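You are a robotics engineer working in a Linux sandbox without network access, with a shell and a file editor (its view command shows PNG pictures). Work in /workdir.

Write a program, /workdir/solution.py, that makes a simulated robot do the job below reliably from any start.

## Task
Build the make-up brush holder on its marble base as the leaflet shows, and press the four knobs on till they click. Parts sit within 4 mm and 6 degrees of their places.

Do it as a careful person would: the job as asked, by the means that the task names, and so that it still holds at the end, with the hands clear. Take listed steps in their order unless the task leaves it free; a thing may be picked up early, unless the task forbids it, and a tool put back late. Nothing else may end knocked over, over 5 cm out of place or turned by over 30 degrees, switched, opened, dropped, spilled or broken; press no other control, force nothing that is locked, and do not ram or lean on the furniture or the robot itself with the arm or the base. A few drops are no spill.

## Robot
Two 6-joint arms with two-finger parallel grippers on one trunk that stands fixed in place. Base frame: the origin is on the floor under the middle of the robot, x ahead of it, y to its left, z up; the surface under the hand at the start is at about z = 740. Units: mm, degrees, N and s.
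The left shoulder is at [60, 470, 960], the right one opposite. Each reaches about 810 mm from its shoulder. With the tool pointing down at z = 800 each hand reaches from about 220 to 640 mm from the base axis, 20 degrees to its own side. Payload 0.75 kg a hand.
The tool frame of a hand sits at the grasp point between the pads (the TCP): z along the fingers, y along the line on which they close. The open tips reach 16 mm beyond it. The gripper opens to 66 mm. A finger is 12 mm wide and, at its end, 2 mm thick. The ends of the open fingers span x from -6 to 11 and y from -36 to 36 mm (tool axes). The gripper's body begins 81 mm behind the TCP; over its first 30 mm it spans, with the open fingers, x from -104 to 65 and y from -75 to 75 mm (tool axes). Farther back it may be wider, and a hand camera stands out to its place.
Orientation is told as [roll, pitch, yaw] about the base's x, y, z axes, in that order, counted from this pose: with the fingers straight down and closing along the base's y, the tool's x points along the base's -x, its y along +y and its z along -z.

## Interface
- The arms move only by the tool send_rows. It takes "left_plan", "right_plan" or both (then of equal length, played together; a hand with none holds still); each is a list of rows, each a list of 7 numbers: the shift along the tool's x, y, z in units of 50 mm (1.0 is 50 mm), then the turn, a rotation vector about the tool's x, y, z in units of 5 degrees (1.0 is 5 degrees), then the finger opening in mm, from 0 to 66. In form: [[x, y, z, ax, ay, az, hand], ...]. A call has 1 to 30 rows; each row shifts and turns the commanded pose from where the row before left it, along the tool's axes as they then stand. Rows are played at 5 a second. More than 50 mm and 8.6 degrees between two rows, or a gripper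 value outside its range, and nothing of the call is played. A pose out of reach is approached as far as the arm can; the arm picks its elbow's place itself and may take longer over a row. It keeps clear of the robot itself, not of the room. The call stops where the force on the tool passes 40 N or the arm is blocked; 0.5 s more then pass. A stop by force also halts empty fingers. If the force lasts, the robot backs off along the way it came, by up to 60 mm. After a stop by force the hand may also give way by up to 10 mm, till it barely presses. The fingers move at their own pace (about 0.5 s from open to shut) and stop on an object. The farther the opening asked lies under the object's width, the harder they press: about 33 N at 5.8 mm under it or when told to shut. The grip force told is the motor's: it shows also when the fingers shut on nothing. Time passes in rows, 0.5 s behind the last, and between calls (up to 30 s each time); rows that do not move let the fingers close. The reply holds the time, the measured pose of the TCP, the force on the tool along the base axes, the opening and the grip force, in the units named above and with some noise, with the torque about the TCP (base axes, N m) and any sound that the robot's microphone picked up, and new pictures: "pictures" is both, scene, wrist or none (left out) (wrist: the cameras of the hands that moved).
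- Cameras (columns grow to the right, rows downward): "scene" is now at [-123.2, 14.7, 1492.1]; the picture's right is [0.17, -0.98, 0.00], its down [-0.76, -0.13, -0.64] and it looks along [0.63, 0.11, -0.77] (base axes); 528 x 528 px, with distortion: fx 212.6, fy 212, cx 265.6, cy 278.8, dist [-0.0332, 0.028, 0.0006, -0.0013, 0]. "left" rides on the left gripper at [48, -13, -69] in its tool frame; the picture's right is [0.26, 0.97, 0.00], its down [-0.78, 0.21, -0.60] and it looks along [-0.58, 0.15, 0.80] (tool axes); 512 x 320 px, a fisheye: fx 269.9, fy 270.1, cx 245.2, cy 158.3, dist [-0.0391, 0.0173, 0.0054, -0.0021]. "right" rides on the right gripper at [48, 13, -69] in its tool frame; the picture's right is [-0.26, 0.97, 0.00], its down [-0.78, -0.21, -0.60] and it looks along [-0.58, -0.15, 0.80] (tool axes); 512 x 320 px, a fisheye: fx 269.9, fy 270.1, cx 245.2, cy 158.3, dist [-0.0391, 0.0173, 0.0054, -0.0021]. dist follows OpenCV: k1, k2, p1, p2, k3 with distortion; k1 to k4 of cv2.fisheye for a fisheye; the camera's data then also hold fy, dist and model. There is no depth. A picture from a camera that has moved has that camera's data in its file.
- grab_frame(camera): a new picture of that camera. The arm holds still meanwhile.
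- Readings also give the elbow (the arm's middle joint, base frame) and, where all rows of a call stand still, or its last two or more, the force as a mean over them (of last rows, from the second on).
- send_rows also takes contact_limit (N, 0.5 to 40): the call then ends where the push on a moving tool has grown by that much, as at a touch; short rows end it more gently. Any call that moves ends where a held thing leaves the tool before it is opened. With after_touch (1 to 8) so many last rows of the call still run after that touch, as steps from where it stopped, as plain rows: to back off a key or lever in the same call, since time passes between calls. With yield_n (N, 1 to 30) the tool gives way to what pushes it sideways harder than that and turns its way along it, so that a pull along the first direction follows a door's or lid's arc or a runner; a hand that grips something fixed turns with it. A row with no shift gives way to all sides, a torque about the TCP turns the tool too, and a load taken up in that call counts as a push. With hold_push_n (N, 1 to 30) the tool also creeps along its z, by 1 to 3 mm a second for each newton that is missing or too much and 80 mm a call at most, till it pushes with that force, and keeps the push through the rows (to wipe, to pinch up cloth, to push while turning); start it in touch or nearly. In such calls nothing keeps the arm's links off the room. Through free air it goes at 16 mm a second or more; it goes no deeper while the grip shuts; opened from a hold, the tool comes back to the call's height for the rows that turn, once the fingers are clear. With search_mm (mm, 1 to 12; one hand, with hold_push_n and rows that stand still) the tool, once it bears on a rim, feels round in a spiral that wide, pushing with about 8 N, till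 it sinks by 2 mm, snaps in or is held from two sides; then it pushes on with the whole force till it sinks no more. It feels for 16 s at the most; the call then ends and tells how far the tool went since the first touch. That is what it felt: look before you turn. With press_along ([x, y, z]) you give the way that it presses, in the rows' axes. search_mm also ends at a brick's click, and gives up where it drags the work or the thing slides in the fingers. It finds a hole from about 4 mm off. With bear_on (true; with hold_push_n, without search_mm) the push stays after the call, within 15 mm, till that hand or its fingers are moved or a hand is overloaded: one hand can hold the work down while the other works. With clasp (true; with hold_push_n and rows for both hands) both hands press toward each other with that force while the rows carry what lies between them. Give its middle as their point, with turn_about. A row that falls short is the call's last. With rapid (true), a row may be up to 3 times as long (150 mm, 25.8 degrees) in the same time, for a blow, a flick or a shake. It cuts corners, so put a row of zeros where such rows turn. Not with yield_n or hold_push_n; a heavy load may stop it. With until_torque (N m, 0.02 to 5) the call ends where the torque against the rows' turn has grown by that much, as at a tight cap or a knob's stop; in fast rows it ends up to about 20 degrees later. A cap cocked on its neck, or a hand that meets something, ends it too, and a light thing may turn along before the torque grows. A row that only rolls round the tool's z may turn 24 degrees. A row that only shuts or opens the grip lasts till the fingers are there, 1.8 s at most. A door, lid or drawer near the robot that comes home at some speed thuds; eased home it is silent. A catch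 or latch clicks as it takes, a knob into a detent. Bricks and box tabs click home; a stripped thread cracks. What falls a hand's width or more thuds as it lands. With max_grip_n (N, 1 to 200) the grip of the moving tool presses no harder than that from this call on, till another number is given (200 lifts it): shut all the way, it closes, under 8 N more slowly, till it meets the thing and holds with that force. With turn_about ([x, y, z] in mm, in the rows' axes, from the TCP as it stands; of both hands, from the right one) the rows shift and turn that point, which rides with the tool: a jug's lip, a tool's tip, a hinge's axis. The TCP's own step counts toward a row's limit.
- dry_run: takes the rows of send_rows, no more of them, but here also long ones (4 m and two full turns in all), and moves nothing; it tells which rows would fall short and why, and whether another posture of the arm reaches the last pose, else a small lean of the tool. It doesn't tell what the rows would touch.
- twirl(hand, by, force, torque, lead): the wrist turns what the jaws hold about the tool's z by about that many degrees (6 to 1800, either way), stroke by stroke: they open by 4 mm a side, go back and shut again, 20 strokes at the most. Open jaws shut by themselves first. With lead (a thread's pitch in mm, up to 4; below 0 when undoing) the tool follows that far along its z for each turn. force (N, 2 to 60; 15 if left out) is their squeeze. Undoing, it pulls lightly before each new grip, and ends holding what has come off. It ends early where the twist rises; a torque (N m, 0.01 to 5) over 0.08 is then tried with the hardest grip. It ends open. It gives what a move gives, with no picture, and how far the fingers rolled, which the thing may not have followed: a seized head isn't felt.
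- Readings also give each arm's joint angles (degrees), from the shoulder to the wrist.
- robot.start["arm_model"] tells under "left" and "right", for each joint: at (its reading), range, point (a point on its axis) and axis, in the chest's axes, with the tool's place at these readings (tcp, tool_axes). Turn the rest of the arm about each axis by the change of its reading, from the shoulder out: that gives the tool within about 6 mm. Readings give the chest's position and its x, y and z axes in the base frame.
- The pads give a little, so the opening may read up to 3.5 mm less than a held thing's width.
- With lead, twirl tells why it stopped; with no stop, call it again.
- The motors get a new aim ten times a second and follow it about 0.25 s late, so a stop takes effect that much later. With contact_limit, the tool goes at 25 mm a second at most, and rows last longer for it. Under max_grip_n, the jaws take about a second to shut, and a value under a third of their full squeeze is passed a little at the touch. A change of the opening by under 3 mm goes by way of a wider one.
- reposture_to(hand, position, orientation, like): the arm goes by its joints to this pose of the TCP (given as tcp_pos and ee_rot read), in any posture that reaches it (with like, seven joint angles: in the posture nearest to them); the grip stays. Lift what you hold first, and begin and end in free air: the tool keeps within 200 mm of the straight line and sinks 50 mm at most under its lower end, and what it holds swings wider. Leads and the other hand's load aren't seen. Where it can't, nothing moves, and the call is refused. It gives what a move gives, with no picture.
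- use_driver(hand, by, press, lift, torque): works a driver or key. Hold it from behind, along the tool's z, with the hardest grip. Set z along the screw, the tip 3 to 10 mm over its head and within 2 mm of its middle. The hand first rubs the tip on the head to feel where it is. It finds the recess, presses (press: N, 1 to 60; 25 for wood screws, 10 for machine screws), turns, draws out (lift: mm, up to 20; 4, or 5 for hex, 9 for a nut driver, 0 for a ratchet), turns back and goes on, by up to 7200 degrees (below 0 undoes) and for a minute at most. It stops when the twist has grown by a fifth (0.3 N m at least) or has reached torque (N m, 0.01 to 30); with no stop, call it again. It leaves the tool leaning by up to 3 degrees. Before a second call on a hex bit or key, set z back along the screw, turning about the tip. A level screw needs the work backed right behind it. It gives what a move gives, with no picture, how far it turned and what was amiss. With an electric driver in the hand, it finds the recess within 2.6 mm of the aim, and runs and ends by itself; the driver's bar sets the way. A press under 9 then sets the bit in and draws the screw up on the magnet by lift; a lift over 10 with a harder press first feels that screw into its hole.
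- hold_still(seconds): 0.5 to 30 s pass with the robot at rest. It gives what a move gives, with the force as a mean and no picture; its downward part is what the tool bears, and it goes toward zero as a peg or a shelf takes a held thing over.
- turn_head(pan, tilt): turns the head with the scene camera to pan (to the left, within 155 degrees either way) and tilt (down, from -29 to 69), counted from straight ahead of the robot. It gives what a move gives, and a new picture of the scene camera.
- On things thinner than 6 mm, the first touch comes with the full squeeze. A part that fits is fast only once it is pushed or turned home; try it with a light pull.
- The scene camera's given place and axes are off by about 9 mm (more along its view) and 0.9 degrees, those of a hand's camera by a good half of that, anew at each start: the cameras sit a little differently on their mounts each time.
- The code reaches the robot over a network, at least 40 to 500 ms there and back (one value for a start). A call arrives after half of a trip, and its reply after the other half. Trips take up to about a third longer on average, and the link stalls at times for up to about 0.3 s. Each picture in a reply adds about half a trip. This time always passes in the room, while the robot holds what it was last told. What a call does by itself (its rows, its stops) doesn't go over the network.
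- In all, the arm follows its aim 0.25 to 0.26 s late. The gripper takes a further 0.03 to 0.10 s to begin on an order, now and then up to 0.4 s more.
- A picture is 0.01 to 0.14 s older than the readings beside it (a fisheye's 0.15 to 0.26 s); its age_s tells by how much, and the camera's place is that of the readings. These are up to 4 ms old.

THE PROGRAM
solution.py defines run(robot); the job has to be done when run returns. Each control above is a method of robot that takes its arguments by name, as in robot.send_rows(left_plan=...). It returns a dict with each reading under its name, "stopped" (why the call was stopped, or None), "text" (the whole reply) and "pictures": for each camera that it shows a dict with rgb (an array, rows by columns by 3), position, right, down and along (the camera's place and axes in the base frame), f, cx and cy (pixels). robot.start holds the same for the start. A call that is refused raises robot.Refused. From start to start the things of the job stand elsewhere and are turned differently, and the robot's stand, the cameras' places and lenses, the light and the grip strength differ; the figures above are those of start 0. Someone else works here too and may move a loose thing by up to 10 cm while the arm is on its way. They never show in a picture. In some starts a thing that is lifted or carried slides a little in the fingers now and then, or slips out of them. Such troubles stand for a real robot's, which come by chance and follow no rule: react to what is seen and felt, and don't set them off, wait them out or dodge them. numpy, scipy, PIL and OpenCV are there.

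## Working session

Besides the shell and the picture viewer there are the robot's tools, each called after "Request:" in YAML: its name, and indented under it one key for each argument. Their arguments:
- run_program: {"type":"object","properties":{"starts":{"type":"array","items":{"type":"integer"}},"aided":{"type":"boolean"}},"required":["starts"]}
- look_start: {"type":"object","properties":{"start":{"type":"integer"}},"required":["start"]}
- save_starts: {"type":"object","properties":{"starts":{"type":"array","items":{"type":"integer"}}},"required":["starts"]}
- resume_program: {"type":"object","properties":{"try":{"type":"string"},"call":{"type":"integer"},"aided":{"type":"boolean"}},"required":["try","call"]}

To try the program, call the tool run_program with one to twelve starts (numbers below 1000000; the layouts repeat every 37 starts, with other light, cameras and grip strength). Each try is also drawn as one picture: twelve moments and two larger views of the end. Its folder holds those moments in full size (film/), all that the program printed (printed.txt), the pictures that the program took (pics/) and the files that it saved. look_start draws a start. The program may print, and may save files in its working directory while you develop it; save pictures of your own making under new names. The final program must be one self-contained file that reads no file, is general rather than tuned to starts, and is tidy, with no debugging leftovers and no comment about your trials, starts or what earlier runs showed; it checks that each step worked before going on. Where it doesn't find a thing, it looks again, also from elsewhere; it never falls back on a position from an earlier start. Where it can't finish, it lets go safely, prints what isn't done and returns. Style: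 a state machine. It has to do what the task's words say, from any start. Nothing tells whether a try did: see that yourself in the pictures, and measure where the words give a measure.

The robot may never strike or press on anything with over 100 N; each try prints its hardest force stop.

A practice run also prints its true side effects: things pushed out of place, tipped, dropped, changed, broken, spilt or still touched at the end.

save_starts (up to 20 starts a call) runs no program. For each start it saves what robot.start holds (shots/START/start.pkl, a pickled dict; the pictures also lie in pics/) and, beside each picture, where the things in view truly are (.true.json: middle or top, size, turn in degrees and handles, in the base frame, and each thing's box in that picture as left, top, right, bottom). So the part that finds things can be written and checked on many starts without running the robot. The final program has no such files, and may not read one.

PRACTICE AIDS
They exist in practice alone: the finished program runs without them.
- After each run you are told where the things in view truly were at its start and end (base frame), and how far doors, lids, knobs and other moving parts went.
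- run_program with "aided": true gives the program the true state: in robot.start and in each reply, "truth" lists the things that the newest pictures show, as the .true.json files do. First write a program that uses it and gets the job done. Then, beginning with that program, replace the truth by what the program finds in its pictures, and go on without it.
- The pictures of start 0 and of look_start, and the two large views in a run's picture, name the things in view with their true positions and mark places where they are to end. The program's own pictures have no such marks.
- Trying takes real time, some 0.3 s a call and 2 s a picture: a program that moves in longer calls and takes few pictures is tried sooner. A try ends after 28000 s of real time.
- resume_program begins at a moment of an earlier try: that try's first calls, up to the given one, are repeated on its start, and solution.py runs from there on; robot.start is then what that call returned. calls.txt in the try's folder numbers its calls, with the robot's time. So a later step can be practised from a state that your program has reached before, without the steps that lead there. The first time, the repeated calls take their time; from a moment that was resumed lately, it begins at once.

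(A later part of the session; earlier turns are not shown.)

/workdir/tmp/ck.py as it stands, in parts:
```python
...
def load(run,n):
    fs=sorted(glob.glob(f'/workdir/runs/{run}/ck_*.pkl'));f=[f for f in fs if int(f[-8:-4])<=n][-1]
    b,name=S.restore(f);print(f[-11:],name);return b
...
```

```bash
cd /workdir; python - <<'E'
import glob,pickle,numpy as np,os
np.set_printoptions(precision=1,suppress=True)
tot=0
for d in sorted(glob.glob('runs/*_start*')):
    if not os.path.exists(d+'/log.pkl'):continue
    L=pickle.load(open(d+'/log.pkl','rb'))
    held={'left':None,'right':None};n=0
    for i,e in enumerate(L):
        r=e['reply'] if isinstance(e,dict) and 'reply' in e else None
        if r is None:continue
        for s in held:
            pl=e['args'].get(s+'_plan')
            if not pl:continue
            cmd=pl[-1][6];w=r[s+'_width'];f=r[s+'_gripper_force']
            if cmd>5:held[s]=None;continue
            if held[s] is None and w>1.2:held[s]=w;n+=1
            elif held[s] and (abs(w-held[s])>1.0 or f<20):
                print(d[5:],i,s,'w',held[s],w,f,np.array(r[s+'_tcp_pos']),'prev',np.array(L[i-1]['reply'][s+'_tcp_pos']),len(pl),r['text'][:80].replace('\n',' '));held[s]=w if w>1.2 else None
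    tot+=n
    if n:print('   ',d[5:],n,end='')
print(tot)
E
```

```text
    009_start4 1    010_start19 4    011_start19 2    012_start19 1    014_start0 1    014_start130 1014_start167 17 right w 15.3 16.4 0.9 [423.9 -71.2 877. ] prev [423.8 -72.  847.1] 2 t: 36.2 left_tcp_pos: [299.3, 298.5, 1000.5] left_ee_rot: [-0.5, -0.1, 4.1] left
014_start167 18 right w 16.4 4.8 21.7 [424.2 -71.1 877.7] prev [423.9 -71.2 877. ] 1 t: 37.2 left_tcp_pos: [299.4, 298.5, 1000.6] left_ee_rot: [-0.5, -0.1, 4.1] left
    014_start167 1    014_start19 1    014_start204 1    014_start241 1    014_start278 1    014_start315 1    014_start352 1    014_start56 1    014_start93 1    015_start130 1    015_start167 6    015_start19 2    015_start204 1    015_start241 6    015_start278 1    015_start315 3    015_start352 3    015_start389 1    015_start426 3    015_start56 3    015_start93 3    016_start0 4    016_start19 2    016_start4 3    018_start1 4    018_start19 4    018_start2 2    018_start3 6    018_start4 4018_start5 20 left w 7.5 7.5 19.8 [302.3  -7.6 766.7] prev [330.   51.1 767.1] 12 t: 32.8 left_tcp_pos: [302.3, -7.6, 766.7] left_ee_rot: [-3.0, 0.8, -50.5] left_
018_start5 21 left w 7.5 7.5 19.8 [302.4  -7.5 766.8] prev [302.3  -7.6 766.7] 1 t: 33.9 left_tcp_pos: [302.4, -7.5, 766.8] left_ee_rot: [-3.1, 0.9, -50.6] left_
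018_start5 37 left w 1.9 1.9 19.8 [313.3  74.1 847.7] prev [312.1  75.5 843.3] 2 t: 65.9 left_tcp_pos: [313.3, 74.1, 847.7] left_ee_rot: [-3.6, -0.5, -50.4] left
018_start5 40 left w 1.9 1.9 19.8 [317.7  82.9 845.9] prev [317.2  83.  847. ] 4 t: 69.6 left_tcp_pos: [317.7, 82.9, 845.9] left_ee_rot: [-11.8, -4.4, -49.4] lef
018_start5 41 left w 1.9 1.9 19.6 [321.7  86.8 844.2] prev [317.7  82.9 845.9] 1 t: 70.4 left_tcp_pos: [321.7, 86.8, 844.2] left_ee_rot: [-11.7, -4.5, -49.5] lef
018_start5 45 left w 1.9 1.9 19.6 [300.   73.9 836. ] prev [310.2  74.7 836.4] 4 t: 78.4 left_tcp_pos: [300.0, 73.9, 836.0] left_ee_rot: [3.9, -3.5, -50.2] left_
018_start5 50 left w 1.9 1.9 19.9 [309.9  76.3 830.5] prev [298.2  72.8 830.5] 18 t: 86.6 left_tcp_pos: [309.9, 76.3, 830.5] left_ee_rot: [-3.7, 0.3, -50.1] left_
018_start5 51 left w 1.9 1.9 19.9 [310.   76.1 830.4] prev [309.9  76.3 830.5] 3 t: 87.8 left_tcp_pos: [310.0, 76.1, 830.4] left_ee_rot: [-3.7, 0.3, -50.1] left_
018_start5 53 left w 1.9 1.9 19.8 [322.9  81.2 831.8] prev [310.   76.  830.4] 8 t: 91.2 left_tcp_pos: [322.9, 81.2, 831.8] left_ee_rot: [-13.5, 0.1, -50.4] left
018_start5 69 left w 1.9 1.9 19.8 [305.7  54.3 923.5] prev [305.9  54.3 923.9] 1 t: 116.9 left_tcp_pos: [305.7, 54.3, 923.5] left_ee_rot: [0.1, 4.4, 38.6] left_f
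018_start5 77 left w 1.9 1.9 19.8 [303.   58.2 875.7] prev [313.   65.  906.4] 12 t: 134.4 left_tcp_pos: [303.0, 58.2, 875.7] left_ee_rot: [0.2, 4.6, 39.0] left_f
018_start5 78 left w 1.9 1.9 19.7 [303.   58.3 875.4] prev [303.   58.2 875.7] 1 t: 135.3 left_tcp_pos: [303.0, 58.3, 875.4] left_ee_rot: [0.3, 4.6, 39.0] left_f
018_start5 80 left w 1.9 1.9 19.7 [308.3  50.3 873. ] prev [306.9  50.7 873.3] 1 t: 137.8 left_tcp_pos: [308.3, 50.3, 873.0] left_ee_rot: [8.2, 4.5, 38.6] left_f
018_start5 81 left w 1.9 1.9 19.8 [307.4  48.6 873.6] prev [308.3  50.3 873. ] 1 t: 138.6 left_tcp_pos: [307.4, 48.6, 873.6] left_ee_rot: [8.1, 4.6, 38.6] left_f
018_start5 82 left w 1.9 1.9 19.6 [306.2  50.1 872.4] prev [307.4  48.6 873.6] 1 t: 139.4 left_tcp_pos: [306.2, 50.1, 872.4] left_ee_rot: [8.3, 4.6, 38.6] left_f
018_start5 83 left w 1.9 1.9 19.9 [306.7  49.8 873.7] prev [306.2  50.1 872.4] 1 t: 140.4 left_tcp_pos: [306.7, 49.8, 873.7] left_ee_rot: [8.2, 4.7, 38.6] left_f
018_start5 86 left w 1.9 1.9 19.9 [306.5  53.  863.8] prev [308.9  47.5 868.8] 12 t: 145.7 left_tcp_pos: [306.5, 53.0, 863.8] left_ee_rot: [0.2, 4.4, 38.9] left_f
018_start5 87 left w 1.9 1.9 19.8 [306.7  52.7 840.8] prev [306.5  53.  863.8] 8 t: 148.0 left_tcp_pos: [306.7, 52.7, 840.8] left_ee_rot: [0.1, 4.4, 39.4] left_f
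018_start5 88 left w 1.9 1.9 19.8 [306.   52.6 836.9] prev [306.7  52.7 840.8] 3 t: 149.2 left_tcp_pos: [306.0, 52.6, 836.9] left_ee_rot: [0.2, 3.2, 39.6] left_f
018_start5 89 left w 1.9 2.1 19.7 [306.3  52.2 830.5] prev [306.   52.6 836.9] 8 t: 151.5 left_tcp_pos: [306.3, 52.2, 830.5] left_ee_rot: [0.2, 3.8, 39.5] left_f
018_start5 90 left w 2.1 2.1 19.7 [307.2  52.  830.3] prev [306.3  52.2 830.5] 3 t: 152.7 left_tcp_pos: [307.2, 52.0, 830.3] left_ee_rot: [0.0, 4.3, 39.5] left_f
018_start5 92 left w 2.1 2.1 19.7 [307.1  52.3 830.5] prev [307.3  52.  830.3] 1 t: 154.9 left_tcp_pos: [307.1, 52.3, 830.5] left_ee_rot: [0.1, 4.3, 39.5] left_f
018_start5 107 right w 15.4 15.4 19.8 [329.2 123.3 852.3] prev [328.9 122.6 852. ] 1 t: 190.0 left_tcp_pos: [338.2, 296.9, 855.7] left_ee_rot: [-0.1, -22.6, -92.4] l
018_start5 109 right w 15.4 15.4 19.4 [321.5 122.7 852.4] prev [322.  121.8 847. ] 1 t: 192.6 left_tcp_pos: [338.6, 296.8, 855.8] left_ee_rot: [-0.1, -22.6, -92.4] l
018_start5 110 right w 15.4 15.4 19.8 [320.  122.7 850.6] prev [321.5 122.7 852.4] 1 t: 193.4 left_tcp_pos: [338.9, 296.8, 856.0] left_ee_rot: [-0.1, -22.6, -92.4] l
018_start5 113 right w 15.4 15.4 19.9 [321.3 122.6 846. ] prev [320.6 122.6 849.3] 5 t: 196.8 left_tcp_pos: [339.2, 296.6, 856.0] left_ee_rot: [0.0, -22.6, -92.4] le
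018_start5 114 right w 15.4 15.4 19.8 [316.5 122.8 843.9] prev [321.3 122.6 846. ] 1 t: 197.6 left_tcp_pos: [339.3, 296.6, 856.0] left_ee_rot: [0.0, -22.6, -92.4] le
018_start5 116 right w 15.4 15.4 19.9 [330.2 121.4 834.9] prev [322.3 122.2 840.6] 10 t: 202.3 left_tcp_pos: [339.2, 296.5, 855.8] left_ee_rot: [0.0, -22.6, -92.4] le
018_start5 117 right w 15.4 15.4 19.5 [330.2 121.5 834.9] prev [330.2 121.4 834.9] 1 t: 203.2 left_tcp_pos: [339.2, 296.5, 855.8] left_ee_rot: [0.0, -22.6, -92.4] le
018_start5 131 right w 15.4 15.4 19.8 [534.8 -88.4 875.8] prev [534.2 -88.9 829.7] 7 t: 225.5 left_tcp_pos: [339.6, 296.3, 855.5] left_ee_rot: [0.0, -22.6, -92.4] le
018_start5 134 right w 15.4 15.4 19.6 [382.9  51.9 844.4] prev [384.   52.1 846.7] 1 t: 230.8 left_tcp_pos: [392.1, 229.3, 855.6] left_ee_rot: [-0.7, -22.8, -93.0] l
018_start5 137 right w 15.4 15.4 19.6 [382.3  41.5 834.7] prev [382.2  46.2 836.1] 1 t: 235.1 left_tcp_pos: [392.6, 229.1, 855.7] left_ee_rot: [-0.6, -22.8, -93.0] l
018_start5 138 right w 15.4 15.4 19.8 [381.5  40.4 832.8] prev [382.3  41.5 834.7] 1 t: 235.9 left_tcp_pos: [392.6, 229.1, 855.7] left_ee_rot: [-0.6, -22.8, -93.0] l
018_start5 139 right w 15.4 15.4 19.7 [381.6  45.5 828.4] prev [381.5  40.4 832.8] 7 t: 237.9 left_tcp_pos: [392.7, 229.0, 855.7] left_ee_rot: [-0.6, -22.8, -93.0] l
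018_start5 141 right w 15.4 15.4 19.7 [382.7  53.7 824.2] prev [382.7  53.5 824.2] 1 t: 241.4 left_tcp_pos: [392.9, 228.9, 855.7] left_ee_rot: [-0.6, -22.8, -93.0] l
018_start5 157 right w 15.5 15.4 19.5 [259.5  72.7 845.7] prev [259.4  72.  845.8] 1 t: 271.3 left_tcp_pos: [246.9, 293.3, 928.3] left_ee_rot: [-2.0, -13.3, -89.7] l
018_start5 158 right w 15.4 15.4 19.9 [257.1  67.2 838.6] prev [259.5  72.7 845.7] 4 t: 273.1 left_tcp_pos: [246.8, 293.4, 928.2] left_ee_rot: [-2.0, -13.3, -89.7] l
018_start5 160 right w 15.4 15.4 19.9 [257.9  67.7 839. ] prev [257.2  68.1 838.7] 1 t: 274.8 left_tcp_pos: [246.6, 293.5, 928.2] left_ee_rot: [-2.0, -13.3, -89.7] l
018_start5 178 right w 15.5 15.5 19.6 [ 538.  -199.4  875.4] prev [ 537.  -199.6  829.5] 7 t: 304.6 left_tcp_pos: [246.1, 294.0, 928.2] left_ee_rot: [-1.9, -13.3, -89.7] l
018_start5 181 right w 15.5 15.5 19.5 [313.1   4.7 847.3] prev [313.1   4.8 847.6] 1 t: 313.6 left_tcp_pos: [137.5, 147.4, 928.8] left_ee_rot: [-3.3, -8.6, -42.9] le
018_start5 182 right w 15.5 15.5 19.6 [319.8   3.7 838.2] prev [313.1   4.7 847.3] 3 t: 315.2 left_tcp_pos: [137.5, 147.1, 928.9] left_ee_rot: [-3.3, -8.6, -42.9] le
018_start5 183 right w 15.5 15.5 19.8 [320.1   2.9 840. ] prev [319.8   3.7 838.2] 1 t: 316.1 left_tcp_pos: [137.5, 147.0, 929.0] left_ee_rot: [-3.4, -8.6, -42.8] le
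018_start5 185 right w 15.5 15.5 19.5 [319.4   4.7 838.8] prev [319.1   3.1 839. ] 1 t: 317.8 left_tcp_pos: [137.6, 146.7, 929.2] left_ee_rot: [-3.4, -8.6, -42.8] le
018_start5 186 right w 15.5 15.5 19.7 [317.    5.8 839.9] prev [319.4   4.7 838.8] 1 t: 318.6 left_tcp_pos: [137.6, 146.6, 929.3] left_ee_rot: [-3.4, -8.7, -42.8] le
018_start5 187 right w 15.5 15.4 19.9 [317.3   6.1 835. ] prev [317.    5.8 839.9] 5 t: 320.3 left_tcp_pos: [137.6, 146.4, 929.4] left_ee_rot: [-3.4, -8.7, -42.8] le
018_start5 188 right w 15.4 15.5 19.8 [319.4   7.3 835. ] prev [317.3   6.1 835. ] 1 t: 321.1 left_tcp_pos: [137.6, 146.4, 929.4] left_ee_rot: [-3.4, -8.7, -42.8] le
018_start5 190 right w 15.5 15.7 19.6 [326.2   4.2 833.4] prev [321.6   7.3 834.4] 1 t: 322.8 left_tcp_pos: [137.3, 146.2, 929.6] left_ee_rot: [-3.4, -8.7, -42.8] le
018_start5 191 right w 15.7 15.7 19.7 [326.2   4.2 833.3] prev [326.2   4.2 833.4] 1 t: 323.7 left_tcp_pos: [137.3, 146.1, 929.6] left_ee_rot: [-3.4, -8.7, -42.8] le
018_start5 194 right w 15.7 15.5 19.8 [317.7   5.3 840. ] prev [318.1   5.4 840. ] 1 t: 326.8 left_tcp_pos: [137.3, 145.9, 929.7] left_ee_rot: [-3.4, -8.7, -42.8] le
018_start5 196 right w 15.5 15.5 19.9 [317.5   5.2 838.6] prev [317.7   4.9 837.2] 1 t: 328.7 left_tcp_pos: [137.3, 145.8, 929.7] left_ee_rot: [-3.4, -8.7, -42.8] le
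018_start5 197 right w 15.5 15.5 19.9 [319.    5.2 839.2] prev [317.5   5.2 838.6] 1 t: 329.6 left_tcp_pos: [137.3, 145.8, 929.7] left_ee_rot: [-3.4, -8.7, -42.8] le
018_start5 198 right w 15.5 15.5 19.8 [319.    4.3 834.7] prev [319.    5.2 839.2] 5 t: 331.2 left_tcp_pos: [137.3, 145.7, 929.7] left_ee_rot: [-3.5, -8.7, -42.8] le
018_start5 200 right w 15.5 15.5 19.8 [326.4   6.6 833.6] prev [324.4   7.7 833.8] 1 t: 333.0 left_tcp_pos: [137.4, 145.5, 929.6] left_ee_rot: [-3.5, -8.7, -42.8] le
018_start5 202 right w 15.5 15.5 19.7 [327.8   7.  839.7] prev [326.3   6.5 833.7] 2 t: 335.3 left_tcp_pos: [137.4, 145.4, 929.6] left_ee_rot: [-3.5, -8.7, -42.8] le
018_start5 203 right w 15.5 15.5 19.9 [312.    9.3 839.1] prev [327.8   7.  839.7] 6 t: 337.2 left_tcp_pos: [137.4, 145.4, 929.6] left_ee_rot: [-3.5, -8.7, -42.8] le
018_start5 204 right w 15.5 15.5 19.8 [312.   10.3 833.6] prev [312.    9.3 839.1] 4 t: 338.6 left_tcp_pos: [137.4, 145.4, 929.6] left_ee_rot: [-3.5, -8.7, -42.8] le
018_start5 205 right w 15.5 15.5 19.7 [313.2  15.9 832.7] prev [312.   10.3 833.6] 1 t: 339.5 left_tcp_pos: [137.4, 145.3, 929.6] left_ee_rot: [-3.5, -8.7, -42.8] le
018_start5 206 right w 15.5 15.4 19.8 [313.   16.8 829.1] prev [313.2  15.9 832.7] 1 t: 340.3 left_tcp_pos: [137.4, 145.3, 929.6] left_ee_rot: [-3.5, -8.7, -42.8] le
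018_start5 209 right w 15.4 15.4 19.7 [310.9   4.6 822.8] prev [310.9   4.6 823. ] 1 t: 345.5 left_tcp_pos: [137.4, 145.2, 929.6] left_ee_rot: [-3.5, -8.7, -42.8] le
018_start5 228 left w 1.9 1.9 19.7 [359.6  39.1 927.6] prev [359.9  39.2 927.4] 1 t: 381.8 left_tcp_pos: [359.6, 39.1, 927.6] left_ee_rot: [0.6, -8.0, -141.7] lef
018_start5 229 left w 1.9 1.9 19.7 [359.7  39.  927.7] prev [359.6  39.1 927.6] 1 t: 382.6 left_tcp_pos: [359.7, 39.0, 927.7] left_ee_rot: [0.6, -8.0, -141.7] lef
018_start5 230 left w 1.9 1.9 19.9 [360.6  38.9 927.7] prev [359.7  39.  927.7] 1 t: 383.9 left_tcp_pos: [360.6, 38.9, 927.7] left_ee_rot: [0.7, -7.8, -141.7] lef
018_start5 232 left w 1.9 1.9 19.8 [359.3  38.1 929.1] prev [359.9  39.2 926.9] 1 t: 385.6 left_tcp_pos: [359.3, 38.1, 929.1] left_ee_rot: [0.5, -7.6, -141.2] lef
018_start5 233 left w 1.9 1.9 19.7 [360.1  37.6 927.8] prev [359.3  38.1 929.1] 1 t: 386.4 left_tcp_pos: [360.1, 37.6, 927.8] left_ee_rot: [0.8, -7.6, -141.6] lef
018_start5 234 left w 1.9 1.9 19.9 [360.   37.8 927.6] prev [360.1  37.6 927.8] 1 t: 387.3 left_tcp_pos: [360.0, 37.8, 927.6] left_ee_rot: [0.7, -7.6, -141.6] lef
018_start5 236 left w 1.9 1.9 19.9 [356.4  36.2 919.7] prev [358.9  38.4 921.6] 13 t: 392.4 left_tcp_pos: [356.4, 36.2, 919.7] left_ee_rot: [0.5, -4.6, -141.4] lef
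018_start5 237 left w 1.9 1.9 19.9 [360.2  39.9 921.1] prev [356.4  36.2 919.7] 10 t: 395.0 left_tcp_pos: [360.2, 39.9, 921.1] left_ee_rot: [0.3, -9.0, -141.5] lef
018_start5 242 left w 1.9 1.9 19.6 [356.1  36.5 863.7] prev [355.6  37.  881.2] 4 t: 404.9 left_tcp_pos: [356.1, 36.5, 863.7] left_ee_rot: [-0.1, -4.6, -141.6] le
018_start5 245 left w 1.9 2.2 19.7 [357.7  34.8 838.4] prev [357.6  35.  838.4] 1 t: 408.4 left_tcp_pos: [357.7, 34.8, 838.4] left_ee_rot: [0.6, -4.6, -141.1] lef
018_start5 246 left w 2.2 2.2 19.6 [357.7  34.8 838.6] prev [357.7  34.8 838.4] 1 t: 409.6 left_tcp_pos: [357.7, 34.8, 838.6] left_ee_rot: [0.6, -4.6, -141.0] lef
018_start5 262 left w 2.1 1.9 19.9 [276.   50.2 949.1] prev [276.1  50.1 949.4] 1 t: 439.6 left_tcp_pos: [276.0, 50.2, 949.1] left_ee_rot: [-4.3, 0.4, -51.5] left
018_start5 263 left w 1.9 1.9 19.9 [275.3  49.5 941.8] prev [276.   50.2 949.1] 2 t: 441.2 left_tcp_pos: [275.3, 49.5, 941.8] left_ee_rot: [-4.3, 0.3, -51.5] left
018_start5 265 left w 1.9 1.9 19.5 [272.1  51.7 924.1] prev [273.   48.6 940.9] 3 t: 443.4 left_tcp_pos: [272.1, 51.7, 924.1] left_ee_rot: [-4.1, -2.3, -50.8] lef
018_start5 269 left w 1.9 1.9 19.7 [272.6  48.8 915.3] prev [271.9  51.1 919.3] 12 t: 450.4 left_tcp_pos: [272.6, 48.8, 915.3] left_ee_rot: [-3.9, 0.0, -51.4] left
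018_start5 271 left w 1.9 1.9 19.9 [272.9  50.1 899.6] prev [272.9  50.  900.1] 1 t: 453.1 left_tcp_pos: [272.9, 50.1, 899.6] left_ee_rot: [-4.1, 0.2, -50.9] left
018_start5 272 left w 1.9 1.9 19.8 [273.5  50.5 881.9] prev [272.9  50.1 899.6] 5 t: 455.2 left_tcp_pos: [273.5, 50.5, 881.9] left_ee_rot: [-4.1, 0.2, -50.6] left
018_start5 275 left w 1.9 1.9 19.6 [275.3  48.5 836.4] prev [274.3  49.8 847.5] 4 t: 459.8 left_tcp_pos: [275.3, 48.5, 836.4] left_ee_rot: [-3.8, 0.0, -50.1] left
018_start5 276 left w 1.9 1.9 19.8 [275.4  48.4 836.4] prev [275.3  48.5 836.4] 1 t: 460.6 left_tcp_pos: [275.4, 48.4, 836.4] left_ee_rot: [-3.8, -0.1, -50.1] lef
018_start5 291 left w 1.9 1.9 19.8 [346.2  99.8 950.5] prev [346.4  99.6 951.3] 1 t: 487.6 left_tcp_pos: [346.2, 99.8, 950.5] left_ee_rot: [-4.3, -0.3, -51.2] lef
018_start5 292 left w 1.9 1.9 19.8 [346.5  99.6 943.3] prev [346.2  99.8 950.5] 2 t: 489.2 left_tcp_pos: [346.5, 99.6, 943.3] left_ee_rot: [-4.2, -0.6, -51.2] lef
018_start5 294 left w 1.9 1.9 19.7 [344.8  99.5 941.2] prev [346.  101.1 939.8] 1 t: 490.9 left_tcp_pos: [344.8, 99.5, 941.2] left_ee_rot: [-4.0, -0.5, -51.1] lef
018_start5 295 left w 1.9 1.9 19.9 [342.3 102.9 922.8] prev [344.8  99.5 941.2] 3 t: 492.1 left_tcp_pos: [342.3, 102.9, 922.8] left_ee_rot: [-4.2, -3.2, -51.0] le
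018_start5 299 left w 1.9 1.9 19.7 [343.2 102.8 924.6] prev [343.  103.7 924.2] 1 t: 496.0 left_tcp_pos: [343.2, 102.8, 924.6] left_ee_rot: [-4.0, -3.6, -51.1] le
018_start5 301 left w 1.9 1.9 19.6 [345.2 101.4 913.6] prev [343.2 102.9 918.9] 11 t: 500.7 left_tcp_pos: [345.2, 101.4, 913.6] left_ee_rot: [-4.0, -0.9, -51.3] le
018_start5 302 left w 1.9 1.9 19.8 [346.5 101.2 898.6] prev [345.2 101.4 913.6] 5 t: 502.3 left_tcp_pos: [346.5, 101.2, 898.6] left_ee_rot: [-3.9, -0.6, -50.6] le
018_start5 303 left w 1.9 1.9 19.7 [346.4 101.4 898.3] prev [346.5 101.2 898.6] 1 t: 503.1 left_tcp_pos: [346.4, 101.4, 898.3] left_ee_rot: [-3.9, -0.6, -50.6] le
018_start5 306 left w 1.9 1.9 19.8 [346.8 100.9 846.1] prev [346.1 101.6 862.2] 4 t: 508.4 left_tcp_pos: [346.8, 100.9, 846.1] left_ee_rot: [-3.9, -0.5, -50.0] le
018_start5 307 left w 1.9 1.9 19.9 [346.8 101.3 836.5] prev [346.8 100.9 846.1] 3 t: 509.7 left_tcp_pos: [346.8, 101.3, 836.5] left_ee_rot: [-3.8, -0.8, -50.0] le
018_start5 309 left w 1.9 1.9 19.9 [346.8 101.2 836.8] prev [346.8 101.2 836.6] 1 t: 511.8 left_tcp_pos: [346.8, 101.2, 836.8] left_ee_rot: [-3.8, -0.8, -50.0] le
018_start5 320 left w 2.1 1.9 19.9 [467.5 455.4 877.6] prev [468.4 456.2 832. ] 7 t: 530.2 left_tcp_pos: [467.5, 455.4, 877.6] left_ee_rot: [-5.5, -0.5, 6.5] left
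018_start5 325 left w 1.9 1.9 19.8 [303.4 106.4 941.4] prev [301.5 107.1 940.7] 1 t: 541.8 left_tcp_pos: [303.4, 106.4, 941.4] left_ee_rot: [0.6, -4.1, -141.7] le
018_start5 329 left w 1.9 1.9 19.9 [306.2 108.6 926.4] prev [306.3 108.2 928.2] 1 t: 545.6 left_tcp_pos: [306.2, 108.6, 926.4] left_ee_rot: [0.7, -7.1, -141.6] le
018_start5 331 left w 1.9 1.9 19.8 [306.6 108.9 924.4] prev [306.2 108.6 926.2] 1 t: 547.6 left_tcp_pos: [306.6, 108.9, 924.4] left_ee_rot: [0.4, -7.0, -141.9] le
018_start5 338 left w 1.9 1.9 19.9 [303.5 109.6 897. ] prev [303.5 109.2 898.4] 1 t: 557.4 left_tcp_pos: [303.5, 109.6, 897.0] left_ee_rot: [0.4, -4.0, -140.5] le
018_start5 339 left w 1.9 1.9 19.7 [304.9 108.2 880.1] prev [303.5 109.6 897. ] 4 t: 559.2 left_tcp_pos: [304.9, 108.2, 880.1] left_ee_rot: [0.5, -3.9, -140.4] le
018_start5 340 left w 1.9 1.9 19.9 [305.  108.3 862.4] prev [304.9 108.2 880.1] 4 t: 560.6 left_tcp_pos: [305.0, 108.3, 862.4] left_ee_rot: [0.5, -3.8, -140.4] le
018_start5 341 left w 1.9 1.9 19.8 [305.2 108.1 846.4] prev [305.  108.3 862.4] 4 t: 562.1 left_tcp_pos: [305.2, 108.1, 846.4] left_ee_rot: [0.5, -3.8, -140.5] le
018_start5 344 left w 1.9 2.1 19.8 [305.8 107.5 837.3] prev [305.4 108.  837.2] 1 t: 565.4 left_tcp_pos: [305.8, 107.5, 837.3] left_ee_rot: [0.7, -3.8, -140.2] le
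018_start5 358 right w 16.3 16.3 19.8 [285.3  34.7 881. ] prev [387.7 -64.1 818.9] 13 t: 594.9 left_tcp_pos: [374.8, 186.5, 923.0] left_ee_rot: [-0.1, -23.4, -113.9] 
018_start5 361 right w 16.3 16.3 19.7 [283.4  33.5 875. ] prev [284.4  35.2 875. ] 1 t: 598.1 left_tcp_pos: [374.4, 186.7, 923.2] left_ee_rot: [-0.1, -23.4, -113.9] 
018_start5 363 right w 16.3 16.3 19.9 [284.5  33.4 874.6] prev [284.4  33.4 874.7] 1 t: 599.8 left_tcp_pos: [374.3, 186.7, 923.4] left_ee_rot: [-0.1, -23.4, -113.9] 
018_start5 364 right w 16.3 16.3 19.9 [284.6  33.1 874. ] prev [284.5  33.4 874.6] 1 t: 601.1 left_tcp_pos: [374.2, 186.7, 923.6] left_ee_rot: [0.0, -23.4, -113.9] l
018_start5 365 right w 16.3 16.3 19.9 [283.8  33.6 874. ] prev [284.6  33.1 874. ] 1 t: 602.0 left_tcp_pos: [374.1, 186.7, 923.6] left_ee_rot: [0.0, -23.4, -113.9] l
018_start5 369 right w 16.3 16.3 19.5 [284.8  34.7 856. ] prev [284.7  34.6 856. ] 1 t: 608.2 left_tcp_pos: [373.7, 186.9, 924.3] left_ee_rot: [0.0, -23.5, -113.9] l
018_start5 388 right w 16.6 16.6 19.9 [331.3 120.8 891.1] prev [ 490.8 -313.8  810.8] 23 t: 655.1 left_tcp_pos: [287.1, 276.2, 974.3] left_ee_rot: [-2.5, -13.1, -78.8] l
018_start5 390 right w 16.6 16.6 19.9 [329.7 122.4 878.2] prev [331.2 120.9 890. ] 2 t: 657.3 left_tcp_pos: [287.0, 276.3, 974.3] left_ee_rot: [-2.5, -13.1, -78.8] l
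018_start5 393 right w 16.6 16.6 19.6 [329.8 122.2 879.6] prev [329.6 122.4 880.2] 1 t: 659.9 left_tcp_pos: [286.9, 276.4, 974.3] left_ee_rot: [-2.5, -13.1, -78.8] l
018_start5 394 right w 16.6 16.6 19.8 [331.4 124.  882.2] prev [329.8 122.2 879.6] 1 t: 661.0 left_tcp_pos: [286.8, 276.4, 974.4] left_ee_rot: [-2.5, -13.1, -78.8] l
018_start5 396 right w 16.6 16.6 19.7 [330.1 122.2 880.1] prev [330.7 122.2 881.6] 1 t: 662.7 left_tcp_pos: [286.8, 276.4, 974.4] left_ee_rot: [-2.5, -13.1, -78.9] l
018_start5 397 right w 16.6 16.6 19.8 [329.3 121.5 870. ] prev [330.1 122.2 880.1] 7 t: 664.8 left_tcp_pos: [286.7, 276.5, 974.5] left_ee_rot: [-2.5, -13.1, -78.9] l
018_start5 399 right w 16.6 16.6 19.5 [330.3 123.8 869. ] prev [330.1 123.5 869. ] 1 t: 666.9 left_tcp_pos: [286.7, 276.5, 974.5] left_ee_rot: [-2.5, -13.1, -78.9] l
018_start5 400 right w 16.6 16.6 19.9 [330.6 123.9 869.1] prev [330.3 123.8 869. ] 1 t: 668.0 left_tcp_pos: [286.6, 276.5, 974.6] left_ee_rot: [-2.5, -13.1, -78.9] l
018_start5 414 right w 17.1 17.1 19.9 [ 612.7 -183.5  809.3] prev [ 611.  -184.1  761.7] 7 t: 691.6 left_tcp_pos: [286.4, 276.9, 975.2] left_ee_rot: [-2.4, -13.1, -78.9] l
018_start5 416 right w 17.1 17.1 19.9 [380.4  49.9 887.7] prev [ 612.9 -183.2  811. ] 17 t: 697.7 left_tcp_pos: [302.3, 194.0, 977.5] left_ee_rot: [-3.3, -12.3, -64.0] l
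018_start5 418 right w 17.1 17.1 19.7 [379.2  49.7 885.4] prev [380.5  49.6 887. ] 1 t: 699.7 left_tcp_pos: [302.5, 193.7, 977.7] left_ee_rot: [-3.3, -12.4, -64.0] l
018_start5 419 right w 17.1 17.1 19.5 [379.4  48.6 883. ] prev [379.2  49.7 885.4] 1 t: 700.6 left_tcp_pos: [302.6, 193.6, 977.8] left_ee_rot: [-3.3, -12.4, -64.0] l
018_start5 421 right w 17.1 17.1 19.9 [379.   49.2 883.8] prev [378.9  48.6 882.8] 1 t: 702.7 left_tcp_pos: [302.7, 193.4, 978.0] left_ee_rot: [-3.3, -12.4, -64.0] l
018_start5 425 right w 17.1 17.3 19.8 [379.5  48.8 870.3] prev [379.6  48.9 870.3] 1 t: 708.6 left_tcp_pos: [303.0, 193.0, 978.2] left_ee_rot: [-3.2, -12.5, -64.0] l
018_start5 426 right w 17.3 17.3 19.7 [379.7  49.  870.4] prev [379.5  48.8 870.3] 1 t: 709.8 left_tcp_pos: [303.0, 192.9, 978.2] left_ee_rot: [-3.2, -12.5, -64.0] l
018_start5 465 left w 17.1 17.1 19.9 [308.   11.9 884.2] prev [308.   11.8 884.5] 1 t: 785.9 left_tcp_pos: [308.0, 11.9, 884.2] left_ee_rot: [-3.3, -29.4, -18.9] le
018_start5 467 left w 17.1 17.1 19.7 [309.4  10.  876.3] prev [309.4  10.3 876.2] 1 t: 788.1 left_tcp_pos: [309.4, 10.0, 876.3] left_ee_rot: [-3.3, -29.3, -18.2] le
018_start5 468 left w 17.1 17.1 19.8 [309.1   9.8 876.3] prev [309.4  10.  876.3] 1 t: 789.3 left_tcp_pos: [309.1, 9.8, 876.3] left_ee_rot: [-2.9, -29.3, -19.1] lef
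018_start5 471 left w 17.1 17.1 19.8 [310.2   8.1 864.7] prev [310.1   8.2 864.7] 1 t: 793.5 left_tcp_pos: [310.2, 8.1, 864.7] left_ee_rot: [-3.2, -29.9, -18.9] lef
018_start5 472 left w 17.1 17.1 19.6 [310.2   8.3 864.8] prev [310.2   8.1 864.7] 1 t: 794.6 left_tcp_pos: [310.2, 8.3, 864.8] left_ee_rot: [-3.1, -29.9, -19.1] lef
    018_start5 1596
```

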